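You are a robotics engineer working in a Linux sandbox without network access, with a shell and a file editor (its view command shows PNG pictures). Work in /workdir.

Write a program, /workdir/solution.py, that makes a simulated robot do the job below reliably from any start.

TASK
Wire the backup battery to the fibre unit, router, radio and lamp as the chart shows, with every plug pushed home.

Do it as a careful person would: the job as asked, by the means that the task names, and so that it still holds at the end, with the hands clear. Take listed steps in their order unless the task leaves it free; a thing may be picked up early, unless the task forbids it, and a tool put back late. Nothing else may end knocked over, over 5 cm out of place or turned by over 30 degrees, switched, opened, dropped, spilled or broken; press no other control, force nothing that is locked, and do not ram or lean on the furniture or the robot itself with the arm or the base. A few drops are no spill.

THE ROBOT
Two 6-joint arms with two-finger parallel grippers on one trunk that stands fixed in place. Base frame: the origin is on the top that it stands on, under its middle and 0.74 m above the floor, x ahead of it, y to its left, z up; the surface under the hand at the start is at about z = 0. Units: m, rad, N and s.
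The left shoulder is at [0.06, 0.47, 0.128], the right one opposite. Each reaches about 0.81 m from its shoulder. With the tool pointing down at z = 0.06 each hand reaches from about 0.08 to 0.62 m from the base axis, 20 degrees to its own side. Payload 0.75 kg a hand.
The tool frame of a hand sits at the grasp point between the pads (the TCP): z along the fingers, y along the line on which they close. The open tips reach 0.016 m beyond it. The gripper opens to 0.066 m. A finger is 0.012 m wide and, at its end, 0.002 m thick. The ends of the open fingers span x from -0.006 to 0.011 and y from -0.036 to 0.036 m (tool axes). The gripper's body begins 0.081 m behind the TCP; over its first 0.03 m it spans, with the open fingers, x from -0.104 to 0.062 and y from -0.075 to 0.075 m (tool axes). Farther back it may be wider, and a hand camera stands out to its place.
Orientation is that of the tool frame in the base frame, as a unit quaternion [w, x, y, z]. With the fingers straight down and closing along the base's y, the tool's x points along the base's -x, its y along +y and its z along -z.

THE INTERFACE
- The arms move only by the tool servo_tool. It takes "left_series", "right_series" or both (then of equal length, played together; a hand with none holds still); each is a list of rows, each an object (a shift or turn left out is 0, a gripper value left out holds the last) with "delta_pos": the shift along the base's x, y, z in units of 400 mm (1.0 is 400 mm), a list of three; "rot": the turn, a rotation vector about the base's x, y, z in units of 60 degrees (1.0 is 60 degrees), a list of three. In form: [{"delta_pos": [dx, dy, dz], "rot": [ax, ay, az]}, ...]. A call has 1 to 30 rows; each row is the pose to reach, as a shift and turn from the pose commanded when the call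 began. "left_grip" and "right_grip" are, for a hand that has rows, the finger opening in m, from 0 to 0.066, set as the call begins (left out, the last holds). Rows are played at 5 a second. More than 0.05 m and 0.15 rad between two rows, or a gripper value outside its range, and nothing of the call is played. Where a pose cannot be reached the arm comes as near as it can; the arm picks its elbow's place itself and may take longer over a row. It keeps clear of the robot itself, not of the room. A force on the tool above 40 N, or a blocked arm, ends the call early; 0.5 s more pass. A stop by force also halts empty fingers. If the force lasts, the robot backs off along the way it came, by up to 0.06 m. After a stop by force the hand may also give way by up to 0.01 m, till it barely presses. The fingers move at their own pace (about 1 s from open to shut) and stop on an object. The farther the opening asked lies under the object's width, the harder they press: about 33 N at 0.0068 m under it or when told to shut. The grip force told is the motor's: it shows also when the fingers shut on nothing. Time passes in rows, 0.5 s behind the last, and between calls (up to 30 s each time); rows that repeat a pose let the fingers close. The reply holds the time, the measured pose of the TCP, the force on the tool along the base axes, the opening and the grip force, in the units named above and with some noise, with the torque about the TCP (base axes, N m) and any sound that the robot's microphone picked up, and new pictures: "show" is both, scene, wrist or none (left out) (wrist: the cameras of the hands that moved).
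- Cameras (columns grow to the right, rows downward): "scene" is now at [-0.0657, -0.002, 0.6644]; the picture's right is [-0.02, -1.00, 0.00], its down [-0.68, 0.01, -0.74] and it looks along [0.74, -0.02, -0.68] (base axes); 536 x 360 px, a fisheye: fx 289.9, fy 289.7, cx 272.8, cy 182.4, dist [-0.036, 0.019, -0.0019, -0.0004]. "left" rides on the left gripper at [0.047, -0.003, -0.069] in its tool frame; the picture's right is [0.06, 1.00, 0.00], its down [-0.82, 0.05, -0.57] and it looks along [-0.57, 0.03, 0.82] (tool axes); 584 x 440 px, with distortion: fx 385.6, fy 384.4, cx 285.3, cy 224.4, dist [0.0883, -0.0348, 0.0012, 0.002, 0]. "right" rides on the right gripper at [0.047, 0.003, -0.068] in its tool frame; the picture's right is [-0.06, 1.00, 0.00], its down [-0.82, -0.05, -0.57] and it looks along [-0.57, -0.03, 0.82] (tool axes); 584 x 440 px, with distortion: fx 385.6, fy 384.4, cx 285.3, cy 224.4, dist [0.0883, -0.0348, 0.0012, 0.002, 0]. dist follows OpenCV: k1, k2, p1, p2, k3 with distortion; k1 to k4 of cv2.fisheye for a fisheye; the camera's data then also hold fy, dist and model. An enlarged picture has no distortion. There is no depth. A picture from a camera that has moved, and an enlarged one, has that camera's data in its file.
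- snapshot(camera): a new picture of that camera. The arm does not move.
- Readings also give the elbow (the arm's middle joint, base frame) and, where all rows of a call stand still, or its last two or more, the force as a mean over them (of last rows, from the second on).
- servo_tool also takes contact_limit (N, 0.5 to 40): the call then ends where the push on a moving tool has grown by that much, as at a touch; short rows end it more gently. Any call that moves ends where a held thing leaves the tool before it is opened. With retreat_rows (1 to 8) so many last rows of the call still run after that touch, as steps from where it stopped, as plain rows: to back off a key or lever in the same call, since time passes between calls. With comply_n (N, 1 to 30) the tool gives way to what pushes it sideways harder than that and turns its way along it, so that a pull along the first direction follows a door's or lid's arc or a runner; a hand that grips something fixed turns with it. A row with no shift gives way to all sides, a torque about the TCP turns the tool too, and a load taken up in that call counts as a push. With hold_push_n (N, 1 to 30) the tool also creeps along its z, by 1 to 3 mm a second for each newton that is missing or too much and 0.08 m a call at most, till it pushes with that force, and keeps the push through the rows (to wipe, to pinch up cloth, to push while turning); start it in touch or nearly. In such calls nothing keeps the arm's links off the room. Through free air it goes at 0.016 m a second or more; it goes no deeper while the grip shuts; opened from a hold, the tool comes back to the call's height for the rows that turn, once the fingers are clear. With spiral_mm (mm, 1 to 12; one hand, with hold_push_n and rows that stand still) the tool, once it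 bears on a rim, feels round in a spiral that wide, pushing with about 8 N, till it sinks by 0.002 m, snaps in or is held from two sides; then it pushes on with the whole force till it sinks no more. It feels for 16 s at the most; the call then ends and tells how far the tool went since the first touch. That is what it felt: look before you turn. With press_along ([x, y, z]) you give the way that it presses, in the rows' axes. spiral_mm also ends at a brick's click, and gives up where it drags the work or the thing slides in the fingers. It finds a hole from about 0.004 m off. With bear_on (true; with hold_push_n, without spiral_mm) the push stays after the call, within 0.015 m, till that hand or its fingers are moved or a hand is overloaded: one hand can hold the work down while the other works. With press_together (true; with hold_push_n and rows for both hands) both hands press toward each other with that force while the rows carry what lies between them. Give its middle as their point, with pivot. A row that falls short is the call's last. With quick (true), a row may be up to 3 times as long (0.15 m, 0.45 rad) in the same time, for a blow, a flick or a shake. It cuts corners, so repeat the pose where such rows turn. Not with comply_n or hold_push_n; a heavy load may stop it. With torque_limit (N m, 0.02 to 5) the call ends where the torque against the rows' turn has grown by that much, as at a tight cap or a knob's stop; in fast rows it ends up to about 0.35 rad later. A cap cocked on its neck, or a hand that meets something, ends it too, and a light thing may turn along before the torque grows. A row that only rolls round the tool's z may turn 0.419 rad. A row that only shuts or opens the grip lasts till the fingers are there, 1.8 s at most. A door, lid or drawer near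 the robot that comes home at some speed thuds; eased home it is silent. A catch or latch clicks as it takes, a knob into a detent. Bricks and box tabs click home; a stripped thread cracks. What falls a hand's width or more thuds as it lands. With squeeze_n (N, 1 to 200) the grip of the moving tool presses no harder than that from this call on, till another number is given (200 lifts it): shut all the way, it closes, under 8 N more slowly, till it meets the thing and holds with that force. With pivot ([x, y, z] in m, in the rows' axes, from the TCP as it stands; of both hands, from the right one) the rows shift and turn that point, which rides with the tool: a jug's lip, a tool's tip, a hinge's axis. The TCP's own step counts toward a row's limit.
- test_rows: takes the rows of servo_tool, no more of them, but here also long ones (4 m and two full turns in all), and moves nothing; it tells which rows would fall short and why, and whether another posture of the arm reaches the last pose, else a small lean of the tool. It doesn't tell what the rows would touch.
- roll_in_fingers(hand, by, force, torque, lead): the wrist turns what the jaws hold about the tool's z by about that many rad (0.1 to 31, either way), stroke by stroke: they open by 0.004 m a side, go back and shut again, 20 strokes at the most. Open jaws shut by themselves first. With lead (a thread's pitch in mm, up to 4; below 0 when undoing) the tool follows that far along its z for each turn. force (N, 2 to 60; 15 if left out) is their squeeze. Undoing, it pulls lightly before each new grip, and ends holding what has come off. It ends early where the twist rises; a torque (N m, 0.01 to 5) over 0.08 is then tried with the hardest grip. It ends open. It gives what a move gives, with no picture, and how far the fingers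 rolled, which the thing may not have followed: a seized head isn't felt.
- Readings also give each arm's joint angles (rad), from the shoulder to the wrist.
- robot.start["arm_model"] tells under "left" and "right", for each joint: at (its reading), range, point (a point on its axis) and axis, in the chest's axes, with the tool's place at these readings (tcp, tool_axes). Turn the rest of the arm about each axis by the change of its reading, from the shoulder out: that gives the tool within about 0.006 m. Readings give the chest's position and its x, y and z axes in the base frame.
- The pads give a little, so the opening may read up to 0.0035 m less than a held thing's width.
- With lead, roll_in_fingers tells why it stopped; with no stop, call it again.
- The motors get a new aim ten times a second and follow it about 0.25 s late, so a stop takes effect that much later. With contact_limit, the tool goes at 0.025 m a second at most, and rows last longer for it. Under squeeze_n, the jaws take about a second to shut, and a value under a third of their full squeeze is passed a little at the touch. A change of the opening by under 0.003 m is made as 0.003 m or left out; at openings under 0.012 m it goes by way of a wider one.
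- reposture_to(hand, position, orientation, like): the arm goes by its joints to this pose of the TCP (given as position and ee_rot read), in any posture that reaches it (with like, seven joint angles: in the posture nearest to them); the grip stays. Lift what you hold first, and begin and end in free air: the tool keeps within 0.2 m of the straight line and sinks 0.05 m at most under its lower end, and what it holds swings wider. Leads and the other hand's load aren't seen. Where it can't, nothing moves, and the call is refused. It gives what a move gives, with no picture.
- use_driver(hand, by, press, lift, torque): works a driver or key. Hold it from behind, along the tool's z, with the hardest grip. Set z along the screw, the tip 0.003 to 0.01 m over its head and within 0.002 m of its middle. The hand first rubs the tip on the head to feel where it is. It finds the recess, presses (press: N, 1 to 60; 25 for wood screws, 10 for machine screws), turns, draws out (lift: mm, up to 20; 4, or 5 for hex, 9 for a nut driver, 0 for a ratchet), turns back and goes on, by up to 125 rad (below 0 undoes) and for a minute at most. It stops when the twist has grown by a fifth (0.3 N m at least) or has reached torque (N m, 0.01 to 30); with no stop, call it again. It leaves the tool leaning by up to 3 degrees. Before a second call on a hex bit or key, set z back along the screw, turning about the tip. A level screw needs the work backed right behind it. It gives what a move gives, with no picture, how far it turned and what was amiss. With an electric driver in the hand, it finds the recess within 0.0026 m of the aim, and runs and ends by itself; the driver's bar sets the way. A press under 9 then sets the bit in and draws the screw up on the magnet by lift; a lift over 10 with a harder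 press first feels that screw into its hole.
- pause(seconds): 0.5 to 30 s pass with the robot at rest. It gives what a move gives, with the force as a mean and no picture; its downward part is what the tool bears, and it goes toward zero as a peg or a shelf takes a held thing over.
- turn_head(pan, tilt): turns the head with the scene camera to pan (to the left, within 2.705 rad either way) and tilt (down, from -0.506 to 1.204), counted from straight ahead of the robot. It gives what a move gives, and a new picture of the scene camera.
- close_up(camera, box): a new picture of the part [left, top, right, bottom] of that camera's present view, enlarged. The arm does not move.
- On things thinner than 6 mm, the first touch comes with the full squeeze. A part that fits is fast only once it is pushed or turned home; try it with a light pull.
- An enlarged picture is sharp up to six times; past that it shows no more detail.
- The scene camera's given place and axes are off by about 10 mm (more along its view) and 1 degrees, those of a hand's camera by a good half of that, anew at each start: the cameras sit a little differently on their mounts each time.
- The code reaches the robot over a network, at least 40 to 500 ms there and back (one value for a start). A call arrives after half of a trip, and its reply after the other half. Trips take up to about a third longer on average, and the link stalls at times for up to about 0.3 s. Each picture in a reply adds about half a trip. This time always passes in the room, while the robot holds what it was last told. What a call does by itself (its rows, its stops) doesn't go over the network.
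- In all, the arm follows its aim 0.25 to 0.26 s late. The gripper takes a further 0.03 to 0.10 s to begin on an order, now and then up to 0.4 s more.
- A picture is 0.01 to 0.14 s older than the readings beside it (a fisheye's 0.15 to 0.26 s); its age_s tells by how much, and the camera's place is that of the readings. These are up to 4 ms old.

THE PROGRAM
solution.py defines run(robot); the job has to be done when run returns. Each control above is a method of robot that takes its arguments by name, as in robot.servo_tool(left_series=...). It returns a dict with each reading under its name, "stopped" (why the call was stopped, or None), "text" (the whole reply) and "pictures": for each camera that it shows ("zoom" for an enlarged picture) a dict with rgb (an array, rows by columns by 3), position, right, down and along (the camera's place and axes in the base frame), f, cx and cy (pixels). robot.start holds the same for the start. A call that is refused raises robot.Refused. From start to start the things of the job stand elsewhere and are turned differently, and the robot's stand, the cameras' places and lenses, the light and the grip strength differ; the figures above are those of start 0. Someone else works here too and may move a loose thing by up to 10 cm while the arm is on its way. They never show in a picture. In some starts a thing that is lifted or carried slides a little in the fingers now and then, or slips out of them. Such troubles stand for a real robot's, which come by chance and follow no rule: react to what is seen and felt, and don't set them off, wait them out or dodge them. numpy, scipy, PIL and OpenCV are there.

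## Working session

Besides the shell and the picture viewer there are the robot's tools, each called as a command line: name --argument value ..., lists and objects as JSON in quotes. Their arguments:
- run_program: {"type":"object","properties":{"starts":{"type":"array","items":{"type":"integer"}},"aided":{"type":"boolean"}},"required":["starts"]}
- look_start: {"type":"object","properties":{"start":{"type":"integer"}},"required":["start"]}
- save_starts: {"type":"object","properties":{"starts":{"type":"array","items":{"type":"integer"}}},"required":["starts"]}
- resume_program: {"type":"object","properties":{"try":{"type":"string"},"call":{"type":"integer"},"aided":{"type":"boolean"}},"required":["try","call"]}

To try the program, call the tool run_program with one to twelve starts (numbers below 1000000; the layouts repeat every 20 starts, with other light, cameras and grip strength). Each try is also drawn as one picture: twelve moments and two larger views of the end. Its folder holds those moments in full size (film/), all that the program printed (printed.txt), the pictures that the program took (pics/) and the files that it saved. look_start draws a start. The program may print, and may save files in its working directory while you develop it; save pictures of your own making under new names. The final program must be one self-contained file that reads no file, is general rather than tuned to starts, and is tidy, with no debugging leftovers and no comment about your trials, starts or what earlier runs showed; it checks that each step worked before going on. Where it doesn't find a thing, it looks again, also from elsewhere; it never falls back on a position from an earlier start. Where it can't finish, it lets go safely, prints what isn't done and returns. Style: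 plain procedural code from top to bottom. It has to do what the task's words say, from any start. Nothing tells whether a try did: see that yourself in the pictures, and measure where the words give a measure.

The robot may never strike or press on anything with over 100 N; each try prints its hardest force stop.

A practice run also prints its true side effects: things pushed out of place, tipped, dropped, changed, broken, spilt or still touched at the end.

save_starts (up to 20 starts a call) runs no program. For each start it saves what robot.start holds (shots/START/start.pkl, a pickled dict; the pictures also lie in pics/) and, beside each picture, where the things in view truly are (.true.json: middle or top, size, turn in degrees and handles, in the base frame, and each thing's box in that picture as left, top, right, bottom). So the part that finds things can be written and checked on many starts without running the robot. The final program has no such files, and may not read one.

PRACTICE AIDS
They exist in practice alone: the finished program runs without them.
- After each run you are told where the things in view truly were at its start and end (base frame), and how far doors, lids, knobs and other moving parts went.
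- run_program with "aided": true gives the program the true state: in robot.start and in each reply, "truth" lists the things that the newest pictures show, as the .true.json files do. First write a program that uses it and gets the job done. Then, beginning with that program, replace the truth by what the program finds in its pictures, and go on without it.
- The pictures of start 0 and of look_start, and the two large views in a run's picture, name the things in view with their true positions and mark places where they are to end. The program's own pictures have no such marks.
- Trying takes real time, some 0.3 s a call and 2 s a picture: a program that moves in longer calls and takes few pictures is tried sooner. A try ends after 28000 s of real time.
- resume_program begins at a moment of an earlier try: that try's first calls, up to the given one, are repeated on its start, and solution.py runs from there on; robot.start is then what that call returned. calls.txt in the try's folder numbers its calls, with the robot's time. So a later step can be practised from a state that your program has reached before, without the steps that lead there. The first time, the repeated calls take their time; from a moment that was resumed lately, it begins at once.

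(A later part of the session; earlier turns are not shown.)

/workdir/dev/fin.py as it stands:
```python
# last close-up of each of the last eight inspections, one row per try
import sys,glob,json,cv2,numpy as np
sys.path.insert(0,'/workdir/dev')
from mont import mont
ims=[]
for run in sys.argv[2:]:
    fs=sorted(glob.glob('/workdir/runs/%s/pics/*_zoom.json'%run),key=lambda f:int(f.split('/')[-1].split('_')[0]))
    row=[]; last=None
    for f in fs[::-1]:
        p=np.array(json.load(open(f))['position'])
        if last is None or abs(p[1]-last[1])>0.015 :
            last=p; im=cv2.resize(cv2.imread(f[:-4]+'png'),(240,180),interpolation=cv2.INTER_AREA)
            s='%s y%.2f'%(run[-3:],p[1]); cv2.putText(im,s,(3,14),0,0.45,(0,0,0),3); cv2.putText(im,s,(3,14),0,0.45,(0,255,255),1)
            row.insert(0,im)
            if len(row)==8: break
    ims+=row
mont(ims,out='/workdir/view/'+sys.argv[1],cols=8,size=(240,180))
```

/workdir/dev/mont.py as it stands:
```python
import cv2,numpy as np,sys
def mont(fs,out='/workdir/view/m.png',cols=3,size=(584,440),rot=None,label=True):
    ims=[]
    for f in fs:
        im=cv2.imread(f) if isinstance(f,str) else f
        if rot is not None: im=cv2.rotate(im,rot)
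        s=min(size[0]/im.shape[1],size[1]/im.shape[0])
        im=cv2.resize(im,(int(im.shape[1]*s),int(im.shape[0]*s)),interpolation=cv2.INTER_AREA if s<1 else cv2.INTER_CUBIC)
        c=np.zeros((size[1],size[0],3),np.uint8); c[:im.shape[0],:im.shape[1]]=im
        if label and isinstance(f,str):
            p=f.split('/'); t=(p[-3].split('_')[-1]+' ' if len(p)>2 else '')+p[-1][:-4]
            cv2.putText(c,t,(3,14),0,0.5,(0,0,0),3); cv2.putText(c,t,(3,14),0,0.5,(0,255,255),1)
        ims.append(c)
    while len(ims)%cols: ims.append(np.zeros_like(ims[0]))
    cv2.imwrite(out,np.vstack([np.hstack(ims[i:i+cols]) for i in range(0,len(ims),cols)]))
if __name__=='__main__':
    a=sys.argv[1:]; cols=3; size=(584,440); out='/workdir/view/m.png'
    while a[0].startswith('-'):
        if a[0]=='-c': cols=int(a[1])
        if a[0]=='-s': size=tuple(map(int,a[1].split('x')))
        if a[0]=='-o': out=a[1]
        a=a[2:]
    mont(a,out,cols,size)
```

View /workdir/view/finA.png

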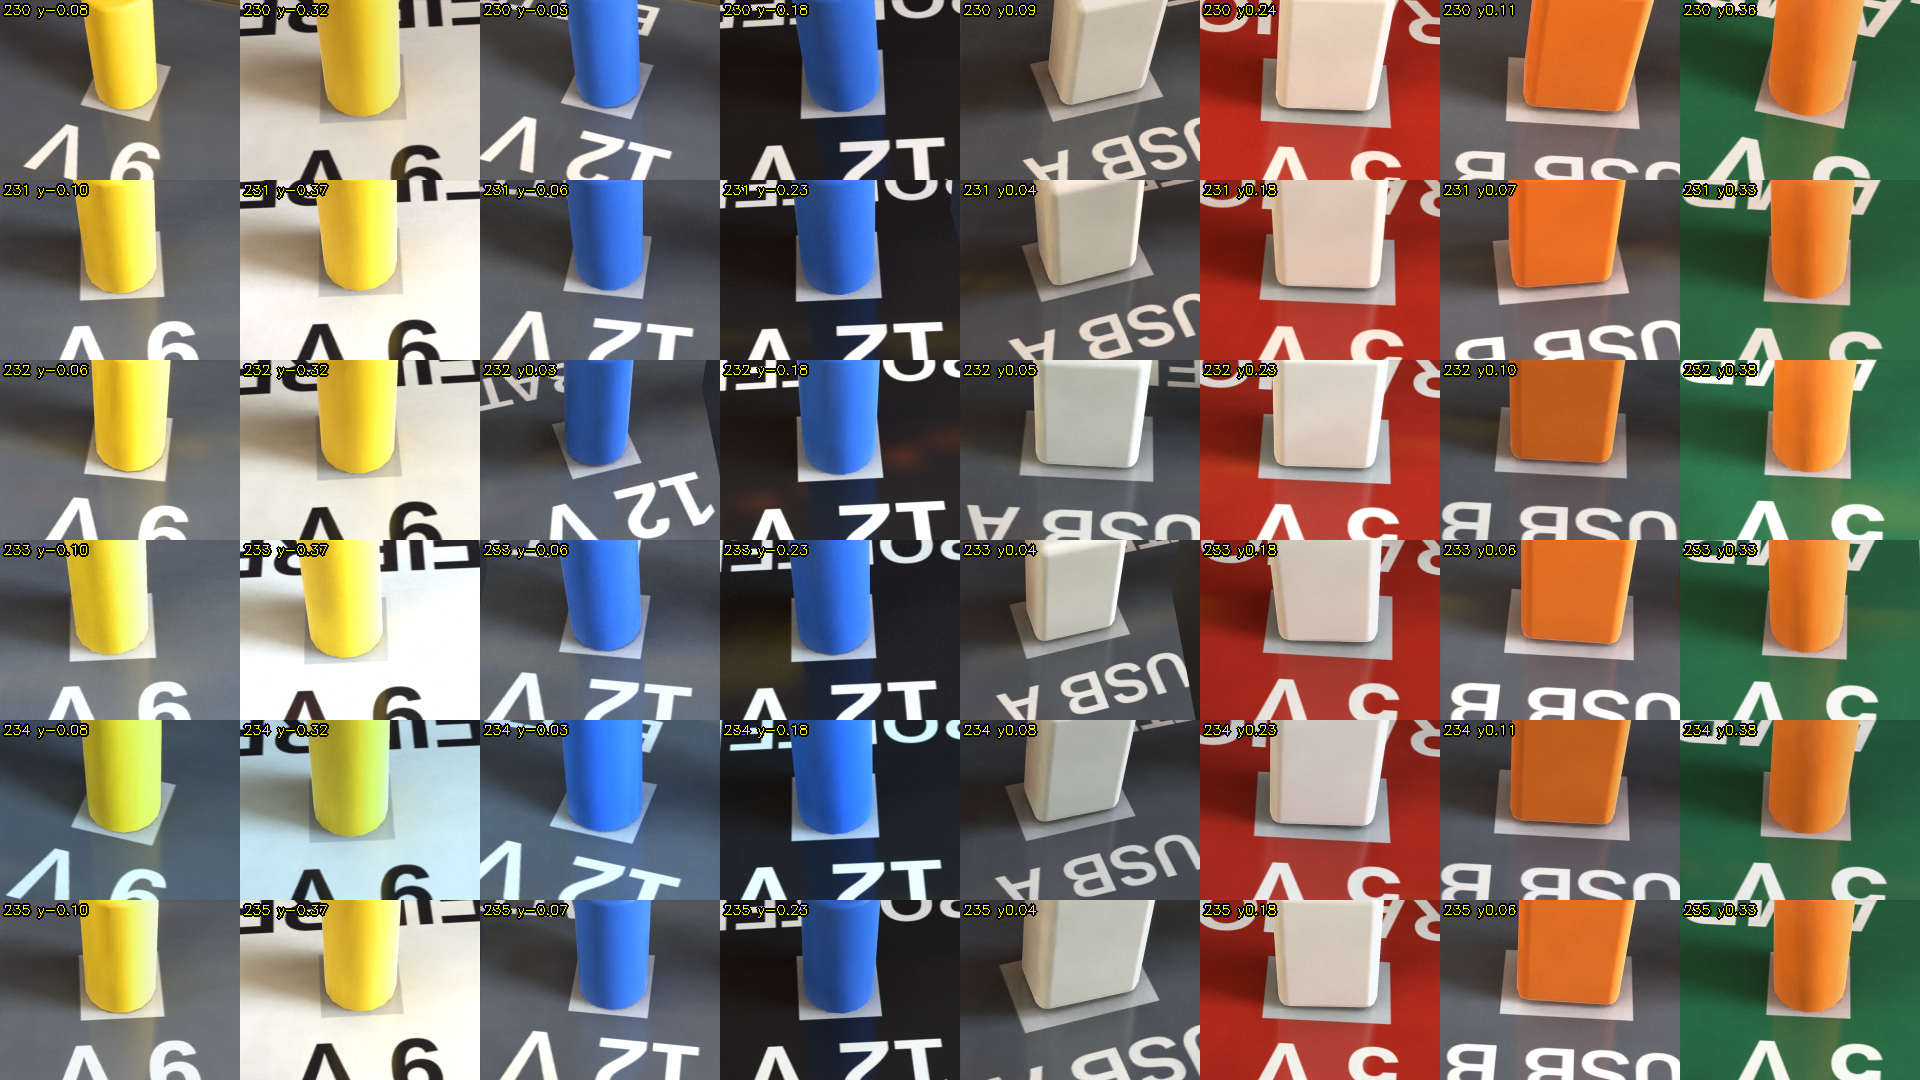

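View /workdir/view/finB.png

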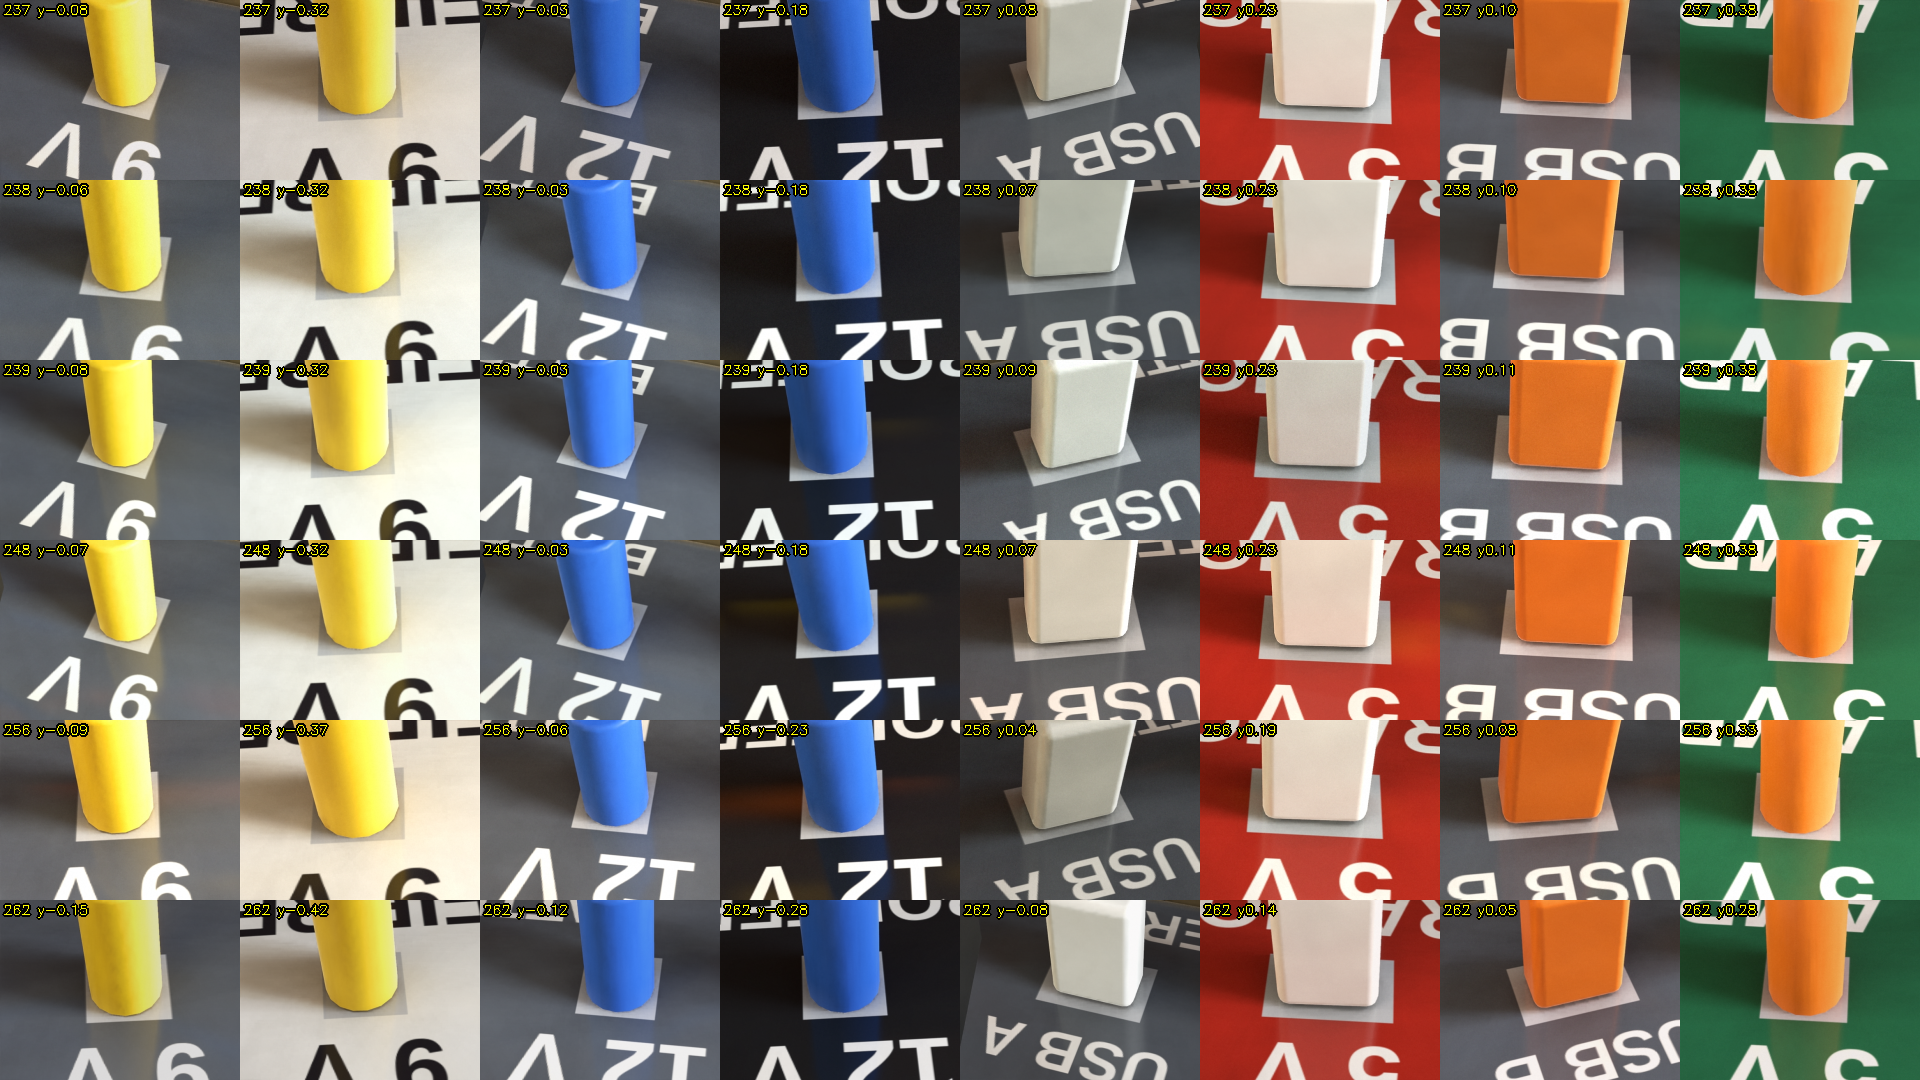

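run_program --starts '[260,261,263,264,265,266,267,268,269,272,282,276]'

```text
start 260: the program ran to its end; ended at 1170 s after 730 calls; force stops 0; side effects: none; picture: runs/092_start260/film.png
truly, at the start (base frame, m): yellow lead middle [0.447, -0.094, 0.003]; yellow round plug middle [0.478, 0.149, 0.006], turned 7.0 degrees; yellow round plug middle [0.386, -0.333, 0.006], turned 170.0 degrees; blue lead middle [0.4, -0.004, 0.004]; blue round plug middle [0.407, 0.242, 0.006], turned 3.0 degrees; blue round plug middle [0.424, -0.248, 0.006], turned -162.0 degrees; white lead middle [0.516, -0.017, 0.003]; white flat plug middle [0.485, -0.26, 0.005], turned 173.0 degrees; white small flat plug middle [0.548, 0.226, 0.005], turned -7.0 degrees; orange lead middle [0.457, 0.096, 0.003]; orange flat plug middle [0.377, -0.128, 0.005], turned 148.0 degrees; orange round plug middle [0.499, 0.335, 0.006], turned -14.0 degrees
truly, at the end (base frame, m): yellow lead middle [0.429, -0.203, 0.017]; yellow round plug middle [0.33, -0.095, 0.042], turned 90.0 degrees; yellow round plug middle [0.329, -0.37, 0.042], turned 89.0 degrees; blue lead middle [0.445, -0.108, 0.022]; blue round plug middle [0.329, -0.045, 0.042], turned -90.0 degrees; blue round plug middle [0.329, -0.225, 0.042], turned -90.0 degrees; white lead middle [0.45, 0.074, 0.019]; white flat plug middle [0.33, 0.005, 0.042], turned 88.0 degrees; white small flat plug middle [0.331, 0.181, 0.042], turned 92.0 degrees; orange lead middle [0.429, 0.165, 0.018]; orange flat plug middle [0.33, 0.055, 0.042], turned 89.0 degrees; orange round plug middle [0.329, 0.325, 0.042], turned 90.0 degrees
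All eight plugs are home.

start 261: the program ran to its end; ended at 1183 s after 762 calls; force stops 2, the hardest at 40 N; side effects: none; picture: runs/092_start261/film.png
truly, at the start (base frame, m): yellow lead middle [0.362, 0.115, 0.003]; yellow round plug middle [0.373, 0.361, 0.006], turned -2.0 degrees; yellow round plug middle [0.352, -0.13, 0.006], turned 178.0 degrees; blue lead middle [0.425, 0.135, 0.003]; blue round plug middle [0.391, -0.109, 0.006], turned 172.0 degrees; white lead middle [0.482, 0.179, 0.003]; white flat plug middle [0.423, -0.055, 0.005], turned 164.0 degrees; white small flat plug middle [0.516, 0.419, 0.005], turned -9.0 degrees; orange lead middle [0.442, -0.065, 0.004]; orange flat plug middle [0.477, -0.303, 0.005], turned -179.0 degrees; orange round plug middle [0.367, 0.168, 0.006], turned 20.0 degrees
truly, at the end (base frame, m): yellow lead middle [0.408, -0.138, 0.022]; yellow round plug middle [0.33, -0.045, 0.042], turned 89.0 degrees; yellow round plug middle [0.33, -0.32, 0.042], turned 91.0 degrees; blue lead middle [0.451, -0.09, 0.018]; blue round plug middle [0.329, 0.005, 0.042], turned 91.0 degrees; blue round plug middle [0.329, -0.175, 0.042], turned 89.0 degrees; white lead middle [0.451, 0.128, 0.018]; white flat plug middle [0.33, 0.055, 0.042], turned 89.0 degrees; orange lead middle [0.44, 0.226, 0.022]; orange flat plug middle [0.33, 0.105, 0.042], turned 90.0 degrees; orange round plug middle [0.329, 0.375, 0.042], turned 89.0 degrees
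Setback: the socket of the 12 V is not in sight
All eight plugs are home.

start 263: the program ran to its end; ended at 1489 s after 873 calls; force stops 2, the hardest at 40 N; side effects: none; picture: runs/092_start263/film.png
truly, at the start (base frame, m): yellow lead middle [0.427, -0.039, 0.003]; yellow round plug middle [0.381, 0.201, 0.006], turned 11.0 degrees; yellow round plug middle [0.477, -0.28, 0.007], turned -169.0 degrees; blue lead middle [0.526, 0.119, 0.003]; blue round plug middle [0.542, 0.364, 0.006], turned -5.0 degrees; blue round plug middle [0.504, -0.125, 0.006], turned 172.0 degrees; white lead middle [0.49, -0.087, 0.002]; white flat plug middle [0.428, -0.321, 0.005], turned 163.0 degrees; white small flat plug middle [0.576, 0.135, 0.005], turned -22.0 degrees; orange lead middle [0.448, 0.103, 0.003]; orange flat plug middle [0.468, -0.141, 0.005], turned -175.0 degrees; orange round plug middle [0.427, 0.348, 0.006], turned 5.0 degrees
truly, at the end (base frame, m): yellow lead middle [0.43, -0.169, 0.018]; yellow round plug middle [0.33, -0.045, 0.043], turned 90.0 degrees; yellow round plug middle [0.329, -0.32, 0.042], turned 89.0 degrees; blue lead middle [0.453, -0.074, 0.019]; blue round plug middle [0.329, 0.005, 0.042], turned 90.0 degrees; blue round plug middle [0.329, -0.175, 0.042], turned 90.0 degrees; white lead middle [0.452, 0.139, 0.019]; white small flat plug middle [0.331, 0.23, 0.042], turned 91.0 degrees; orange lead middle [0.431, 0.216, 0.019]; orange round plug middle [0.329, 0.375, 0.042], turned 90.0 degrees
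Setback: the fingers do not get down beside the orange plug
All eight plugs are home.

start 264: the program ran to its end; ended at 1301 s after 743 calls; force stops 0; side effects: none; picture: runs/092_start264/film.png
truly, at the start (base frame, m): yellow lead middle [0.344, 0.04, 0.004]; yellow round plug middle [0.351, 0.283, 0.006], turned -8.0 degrees; yellow round plug middle [0.315, -0.199, 0.006], turned 165.0 degrees; blue lead middle [0.494, 0.003, 0.003]; blue round plug middle [0.578, 0.229, 0.006], turned -31.0 degrees; blue round plug middle [0.458, -0.239, 0.006], turned 174.0 degrees; white lead middle [0.538, 0.033, 0.003]; white flat plug middle [0.523, -0.201, 0.005], turned 165.0 degrees; white small flat plug middle [0.531, 0.269, 0.005], turned -13.0 degrees; orange lead middle [0.336, 0.113, 0.003]; orange flat plug middle [0.378, -0.128, 0.006], turned -160.0 degrees; orange round plug middle [0.324, 0.356, 0.006], turned -4.0 degrees
truly, at the end (base frame, m): yellow lead middle [0.388, -0.225, 0.017]; yellow round plug middle [0.279, -0.095, 0.042], turned 90.0 degrees; yellow round plug middle [0.279, -0.37, 0.042], turned 90.0 degrees; blue lead middle [0.404, -0.129, 0.019]; blue round plug middle [0.279, -0.045, 0.042], turned 90.0 degrees; blue round plug middle [0.279, -0.225, 0.042], turned 89.0 degrees; white lead middle [0.398, 0.07, 0.018]; white flat plug middle [0.28, 0.004, 0.042], turned 88.0 degrees; white small flat plug middle [0.281, 0.181, 0.042], turned 93.0 degrees; orange lead middle [0.377, 0.166, 0.017]; orange flat plug middle [0.28, 0.055, 0.042], turned 90.0 degrees; orange round plug middle [0.279, 0.325, 0.042], turned 90.0 degrees
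Setback: the blue plug cannot be taken this way
All eight plugs are home.

start 265: the program ran to its end; ended at 1200 s after 744 calls; force stops 3, the hardest at 40 N; side effects: none; picture: runs/092_start265/film.png
truly, at the start (base frame, m): yellow lead middle [0.406, -0.082, 0.003]; yellow round plug middle [0.427, 0.163, 0.006], turned -6.0 degrees; yellow round plug middle [0.379, -0.325, 0.006], turned 175.0 degrees; blue lead middle [0.394, -0.098, 0.003]; blue round plug middle [0.44, -0.325, 0.006], turned 173.0 degrees; white lead middle [0.485, 0.011, 0.003]; white flat plug middle [0.498, -0.235, 0.005], turned -177.0 degrees; white small flat plug middle [0.471, 0.254, 0.005], turned 3.0 degrees; orange lead middle [0.36, 0.006, 0.003]; orange flat plug middle [0.332, -0.239, 0.005], turned 176.0 degrees; orange round plug middle [0.361, 0.251, 0.006], turned 10.0 degrees
truly, at the end (base frame, m): yellow lead middle [0.406, -0.232, 0.021]; yellow round plug middle [0.329, -0.144, 0.042], turned 93.0 degrees; yellow round plug middle [0.33, -0.419, 0.042], turned 94.0 degrees; blue lead middle [0.413, -0.162, 0.025]; blue round plug middle [0.329, -0.095, 0.042], turned 90.0 degrees; blue round plug middle [0.329, -0.275, 0.042], turned 90.0 degrees; white lead middle [0.453, 0.035, 0.018]; white flat plug middle [0.33, -0.046, 0.042], turned 89.0 degrees; white small flat plug middle [0.331, 0.131, 0.042], turned 92.0 degrees; orange lead middle [0.437, 0.124, 0.02]; orange flat plug middle [0.33, 0.005, 0.042], turned -89.0 degrees; orange round plug middle [0.329, 0.275, 0.042], turned -90.0 degrees
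Setback: the white plug cannot be taken this way
All eight plugs are home.

start 266: the program ran to its end; ended at 1104 s after 727 calls; force stops 3, the hardest at 40 N; side effects: none; picture: runs/092_start266/film.png
truly, at the start (base frame, m): yellow lead middle [0.392, -0.022, 0.003]; yellow round plug middle [0.417, 0.223, 0.007], turned -1.0 degrees; yellow round plug middle [0.364, -0.267, 0.006], turned 174.0 degrees; blue lead middle [0.468, -0.048, 0.003]; blue round plug middle [0.494, 0.196, 0.006], turned -6.0 degrees; blue round plug middle [0.442, -0.292, 0.006], turned 174.0 degrees; white lead middle [0.55, 0.086, 0.003]; white flat plug middle [0.565, -0.159, 0.005], turned -176.0 degrees; white small flat plug middle [0.535, 0.33, 0.005], turned 4.0 degrees; orange lead middle [0.414, 0.138, 0.003]; orange flat plug middle [0.444, -0.105, 0.005], turned -173.0 degrees; orange round plug middle [0.384, 0.382, 0.006], turned 7.0 degrees
truly, at the end (base frame, m): yellow lead middle [0.439, -0.172, 0.017]; yellow round plug middle [0.329, -0.045, 0.042], turned 89.0 degrees; yellow round plug middle [0.329, -0.32, 0.042], turned 89.0 degrees; blue lead middle [0.453, -0.078, 0.019]; blue round plug middle [0.329, 0.005, 0.042], turned 90.0 degrees; blue round plug middle [0.329, -0.175, 0.042], turned 90.0 degrees; white lead middle [0.449, 0.121, 0.019]; white flat plug middle [0.33, 0.055, 0.042], turned 89.0 degrees; white small flat plug middle [0.331, 0.231, 0.042], turned 92.0 degrees; orange lead middle [0.428, 0.214, 0.018]; orange flat plug middle [0.33, 0.105, 0.042], turned 89.0 degrees; orange round plug middle [0.329, 0.375, 0.042], turned 90.0 degrees
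Setback: the fingers missed the collar of the white plug
All eight plugs are home.

start 267: the program ran to its end; ended at 1234 s after 729 calls; force stops 3, the hardest at 40 N; side effects: none; picture: runs/092_start267/film.png
truly, at the start (base frame, m): yellow lead middle [0.418, -0.036, 0.003]; yellow round plug middle [0.376, 0.207, 0.006], turned 13.0 degrees; yellow round plug middle [0.455, -0.279, 0.006], turned -171.0 degrees; blue lead middle [0.478, 0.003, 0.003]; blue round plug middle [0.387, 0.231, 0.006], turned 31.0 degrees; blue round plug middle [0.54, -0.235, 0.006], turned -166.0 degrees; white lead middle [0.562, 0.078, 0.003]; white flat plug middle [0.559, -0.167, 0.005], turned 179.0 degrees; white small flat plug middle [0.566, 0.323, 0.005], turned -1.0 degrees; orange lead middle [0.452, 0.184, 0.003]; orange flat plug middle [0.496, -0.058, 0.006], turned -169.0 degrees; orange round plug middle [0.405, 0.426, 0.006], turned 11.0 degrees
truly, at the end (base frame, m): yellow lead middle [0.439, -0.171, 0.018]; yellow round plug middle [0.329, -0.045, 0.042], turned 90.0 degrees; yellow round plug middle [0.329, -0.32, 0.042], turned 89.0 degrees; blue lead middle [0.453, -0.075, 0.019]; blue round plug middle [0.329, -0.175, 0.042], turned 90.0 degrees; white lead middle [0.452, 0.128, 0.019]; white small flat plug middle [0.331, 0.231, 0.042], turned 91.0 degrees; orange lead middle [0.431, 0.215, 0.018]; orange flat plug middle [0.33, 0.105, 0.042], turned 89.0 degrees; orange round plug middle [0.329, 0.375, 0.042], turned 90.0 degrees
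All eight plugs are home.

start 268: the program ran to its end; ended at 1448 s after 887 calls; force stops 5, the hardest at 40 N; side effects: none; picture: runs/092_start268/film.png
truly, at the start (base frame, m): yellow lead middle [0.359, -0.054, 0.003]; yellow round plug middle [0.369, 0.192, 0.006], turned -2.0 degrees; yellow round plug middle [0.35, -0.3, 0.006], turned 178.0 degrees; blue lead middle [0.409, -0.092, 0.003]; blue round plug middle [0.426, 0.153, 0.006], turned -4.0 degrees; blue round plug middle [0.392, -0.337, 0.006], turned 176.0 degrees; white lead middle [0.488, -0.021, 0.003]; white flat plug middle [0.534, -0.261, 0.005], turned -168.0 degrees; white small flat plug middle [0.435, 0.216, 0.005], turned 8.0 degrees; orange lead middle [0.497, 0.161, 0.003]; orange flat plug middle [0.422, -0.06, 0.005], turned 155.0 degrees; orange round plug middle [0.489, 0.401, 0.006], turned 9.0 degrees
truly, at the end (base frame, m): yellow lead middle [0.436, -0.165, 0.018]; yellow round plug middle [0.33, -0.045, 0.042], turned 90.0 degrees; yellow round plug middle [0.329, -0.32, 0.042], turned 89.0 degrees; blue lead middle [0.443, -0.119, 0.021]; blue round plug middle [0.33, 0.005, 0.042], turned 89.0 degrees; blue round plug middle [0.329, -0.175, 0.042], turned 89.0 degrees; white lead middle [0.44, 0.186, 0.02]; white flat plug middle [0.33, 0.055, 0.042], turned 90.0 degrees; white small flat plug middle [0.331, 0.23, 0.043], turned 91.0 degrees; orange lead middle [0.443, 0.25, 0.023]; orange flat plug middle [0.33, 0.106, 0.042], turned 94.0 degrees; orange round plug middle [0.33, 0.374, 0.042], turned 87.0 degrees
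Setback: the left arm stopped: stopped in row 14 (left hand): the arm was blocked; the commanded pose is now the measured one
Setback: the orange plug cannot be taken this way
All eight plugs are home.

start 269: the program ran to its end; ended at 2082 s after 1172 calls; force stops 7, the hardest at 40 N; side effects: none; picture: runs/092_start269/film.png
truly, at the start (base frame, m): yellow lead middle [0.358, -0.08, 0.003]; yellow round plug middle [0.368, 0.166, 0.006], turned -2.0 degrees; yellow round plug middle [0.348, -0.325, 0.006], turned 178.0 degrees; blue lead middle [0.393, 0.135, 0.003]; blue round plug middle [0.433, 0.377, 0.006], turned -9.0 degrees; blue round plug middle [0.35, -0.107, 0.006], turned 168.0 degrees; white lead middle [0.463, 0.078, 0.003]; white flat plug middle [0.574, -0.139, 0.005], turned -151.0 degrees; white small flat plug middle [0.393, 0.306, 0.006], turned 13.0 degrees; orange lead middle [0.464, -0.026, 0.003]; orange flat plug middle [0.493, -0.27, 0.005], turned -174.0 degrees; orange round plug middle [0.43, 0.217, 0.006], turned 12.0 degrees
truly, at the end (base frame, m): yellow lead middle [0.426, -0.163, 0.024]; yellow round plug middle [0.33, -0.046, 0.042], turned 88.0 degrees; yellow round plug middle [0.329, -0.32, 0.042], turned 89.0 degrees; blue lead middle [0.398, -0.021, 0.03]; blue round plug middle [0.329, 0.005, 0.042], turned 91.0 degrees; blue round plug middle [0.329, -0.175, 0.042], turned 88.0 degrees; white lead middle [0.451, 0.138, 0.017]; white flat plug middle [0.33, 0.055, 0.042], turned 89.0 degrees; white small flat plug middle [0.331, 0.231, 0.042], turned 94.0 degrees; orange lead middle [0.418, 0.217, 0.021]; orange flat plug middle [0.33, 0.105, 0.042], turned 90.0 degrees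; orange round plug middle [0.329, 0.375, 0.042], turned 90.0 degrees
Setback: the blue plug is no longer where it was
Setback: the blue plug cannot be taken this way
Setback: the right arm stopped: stopped in row 11 (right hand): the force on the tool passed its limit at 40 N (the readings are from after the stop); the commanded pose is now the measured one
Setback: the right arm stopped: stopped in row 4 (right hand): the force on the tool passed its limit at 40 N (the readings are from after the stop); the commanded pose is now the measured one
Setback: the right arm stopped: stopped in row 7 (right hand): the force on the tool passed its limit at 40 N (the readings are from after the stop); the commanded pose is now the measured one
Setback: the right arm stopped: stopped in row 7 (right hand): the force on the tool passed its limit at 40 N (the readings are from after the stop); the commanded pose is now the measured one
Setback: the right arm stopped: stopped in row 7 (right hand): the arm was blocked; the commanded pose is now the measured one
Setback: the right arm stopped: stopped in row 7 (right hand): the arm was blocked; the commanded pose is now the measured one
Setback: no loose blue plug is in sight
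Setback: the right arm stopped: stopped in row 22 (right hand): the force on the tool passed its limit at 40 N (the readings are from after the stop); the commanded pose is now the measured one
Setback: the right arm stopped: stopped in row 21 (right hand): the force on the tool passed its limit at 40 N (the readings are from after the stop); the commanded pose is now the measured one
Setback: the fingers missed the orange plug
All eight plugs are home.

start 272: the program ran to its end; ended at 1121 s after 717 calls; force stops 0; side effects: none; picture: runs/092_start272/film.png
truly, at the start (base frame, m): yellow lead middle [0.325, 0.105, 0.003]; yellow round plug middle [0.346, 0.348, 0.006], turned -3.0 degrees; yellow round plug middle [0.304, -0.138, 0.006], turned 171.0 degrees; blue lead middle [0.427, -0.101, 0.003]; blue round plug middle [0.433, 0.145, 0.006], turned -1.0 degrees; blue round plug middle [0.422, -0.347, 0.006], turned 179.0 degrees; white lead middle [0.482, 0.023, 0.003]; white flat plug middle [0.506, -0.221, 0.005], turned -174.0 degrees; white small flat plug middle [0.459, 0.266, 0.005], turned 6.0 degrees; orange lead middle [0.354, -0.032, 0.003]; orange flat plug middle [0.305, -0.27, 0.005], turned 169.0 degrees; orange round plug middle [0.393, 0.208, 0.006], turned -8.0 degrees
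truly, at the end (base frame, m): yellow lead middle [0.385, -0.17, 0.017]; yellow round plug middle [0.28, -0.046, 0.041], turned 88.0 degrees; blue lead middle [0.403, -0.075, 0.022]; blue round plug middle [0.279, 0.005, 0.042], turned 91.0 degrees; white lead middle [0.4, 0.123, 0.019]; white flat plug middle [0.28, 0.054, 0.042], turned 88.0 degrees; orange lead middle [0.391, 0.228, 0.021]; orange flat plug middle [0.28, 0.105, 0.042], turned 91.0 degrees; orange round plug middle [0.279, 0.375, 0.042], turned 90.0 degrees
Setback: the blue plug cannot be taken this way
All eight plugs are home.

start 282: the program ran to its end; ended at 1472 s after 986 calls; force stops 2, the hardest at 40 N; side effects: none; picture: runs/092_start282/film.png
truly, at the start (base frame, m): yellow lead middle [0.389, -0.006, 0.003]; yellow round plug middle [0.445, 0.232, 0.006], turned -14.0 degrees; yellow round plug middle [0.351, -0.249, 0.006], turned 171.0 degrees; blue lead middle [0.4, 0.02, 0.004]; blue round plug middle [0.356, 0.257, 0.006], turned 7.0 degrees; blue round plug middle [0.385, -0.208, 0.006], turned 152.0 degrees; white lead middle [0.56, -0.055, 0.003]; white flat plug middle [0.547, -0.301, 0.005], turned 177.0 degrees; white small flat plug middle [0.573, 0.189, 0.005], turned -3.0 degrees; orange lead middle [0.471, -0.139, 0.003]; orange flat plug middle [0.496, -0.379, 0.005], turned 180.0 degrees; orange round plug middle [0.478, 0.097, 0.006], turned -14.0 degrees
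truly, at the end (base frame, m): yellow lead middle [0.438, -0.273, 0.017]; yellow round plug middle [0.329, -0.145, 0.041], turned 91.0 degrees; yellow round plug middle [0.329, -0.42, 0.042], turned 89.0 degrees; blue lead middle [0.443, -0.162, 0.022]; blue round plug middle [0.329, -0.094, 0.042], turned -88.0 degrees; blue round plug middle [0.33, -0.274, 0.042], turned -86.0 degrees; white lead middle [0.453, 0.036, 0.018]; white flat plug middle [0.33, -0.046, 0.042], turned 88.0 degrees; orange lead middle [0.44, 0.128, 0.024]; orange flat plug middle [0.33, 0.005, 0.043], turned -89.0 degrees; orange round plug middle [0.329, 0.275, 0.042], turned -89.0 degrees
All eight plugs are home.

start 276: the program ran to its end; ended at 1208 s after 695 calls; force stops 0; side effects: none; picture: runs/092_start276/film.png
truly, at the start (base frame, m): yellow lead middle [0.364, -0.1, 0.003]; yellow round plug middle [0.377, 0.146, 0.006], turned -3.0 degrees; yellow round plug middle [0.35, -0.345, 0.006], turned 177.0 degrees; blue lead middle [0.481, 0.065, 0.003]; blue round plug middle [0.496, -0.18, 0.006], turned -177.0 degrees; white lead middle [0.553, 0.092, 0.003]; white flat plug middle [0.553, -0.153, 0.005], turned -180.0 degrees; white small flat plug middle [0.553, 0.336, 0.005], turned 0.0 degrees; orange lead middle [0.312, -0.073, 0.003]; orange flat plug middle [0.307, -0.319, 0.005], turned 179.0 degrees; orange round plug middle [0.318, 0.173, 0.006], turned -1.0 degrees
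truly, at the end (base frame, m): yellow lead middle [0.391, -0.235, 0.018]; yellow round plug middle [0.279, -0.095, 0.042], turned 89.0 degrees; yellow round plug middle [0.279, -0.37, 0.042], turned 90.0 degrees; blue lead middle [0.403, -0.125, 0.019]; blue round plug middle [0.279, -0.045, 0.042], turned 90.0 degrees; blue round plug middle [0.279, -0.225, 0.042], turned 88.0 degrees; white lead middle [0.4, 0.075, 0.017]; white small flat plug middle [0.281, 0.181, 0.042], turned 92.0 degrees; orange lead middle [0.379, 0.166, 0.019]; orange flat plug middle [0.28, 0.055, 0.042], turned 89.0 degrees; orange round plug middle [0.279, 0.325, 0.042], turned 90.0 degrees
All eight plugs are home.
```

```bash
cd /workdir; cmp solution.py dev/solution_091.py && echo same; python3 dev/fin.py finA.png 092_start{260,261,263,264,265,266}; python3 dev/fin.py finB.png 092_start{267,268,269,272,282,276}; cat dev/pv.py; head -3 runs/092_start269/calls.txt; grep -c . runs/092_start269/calls.txt; grep -i "stop" runs/092_start269/calls.txt | head -20; ls runs/092_start269
```

```text
same
# pv.py RUN [-c n] [-s WxH] t0:t1 ... | t ...   -> montage of the program's pictures by robot time
import sys,glob,os,cv2,numpy as np
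sys.path.insert(0,'/workdir/dev')
from mont import mont
def listing(run):
    d=glob.glob('/workdir/runs/%s*'%run)[0]
    fs=sorted([f for f in glob.glob(d+'/pics/*.png') if not os.path.basename(f).startswith('000_')],key=lambda f:int(os.path.basename(f).split('_')[0]))
    calls=[l.split() for l in open(d+'/calls.txt') if l.split()[-1] in('snapshot','close_up')]
    return [(float(c[1]),int(c[0]),f) for c,f in zip(calls[-len(fs):],fs)]
if __name__=='__main__':
    a=sys.argv[1:]; L=listing(a[0]); a=a[1:]; cols=4; size=(438,330)
    while a[0].startswith('-'):
        if a[0]=='-c': cols=int(a[1])
        if a[0]=='-s': size=tuple(map(int,a[1].split('x')))
        a=a[2:]
    sel=[]
    for x in a:
        if ':' in x:
            p=[float(v) for v in x.split(':')]; sel+=[l for l in L if p[0]<=l[0]<=p[1]][::int(p[2]) if len(p)>2 else 1]
        else: sel.append(min(L,key=lambda l:abs(l[0]-float(x))))
    ims=[]
    for t,c,f in sel:
        im=cv2.resize(cv2.imread(f),size,interpolation=cv2.INTER_AREA); s='%.1f c%d %s'%(t,c,os.path.basename(f)[:-4])
        cv2.putText(im,s,(3,14),0,0.5,(0,0,0),3); cv2.putText(im,s,(3,14),0,0.5,(0,255,255),1); ims.append(im)
    if os.path.exists('/workdir/view/m.png'): os.remove('/workdir/view/m.png')
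    mont(ims,cols=cols,size=size)
1 2.6 s reposture_to
2 5.3 s reposture_to
3 9.9 s servo_tool
1172
calls.txt
film
film.png
pics
printed.txt
solution.py
```

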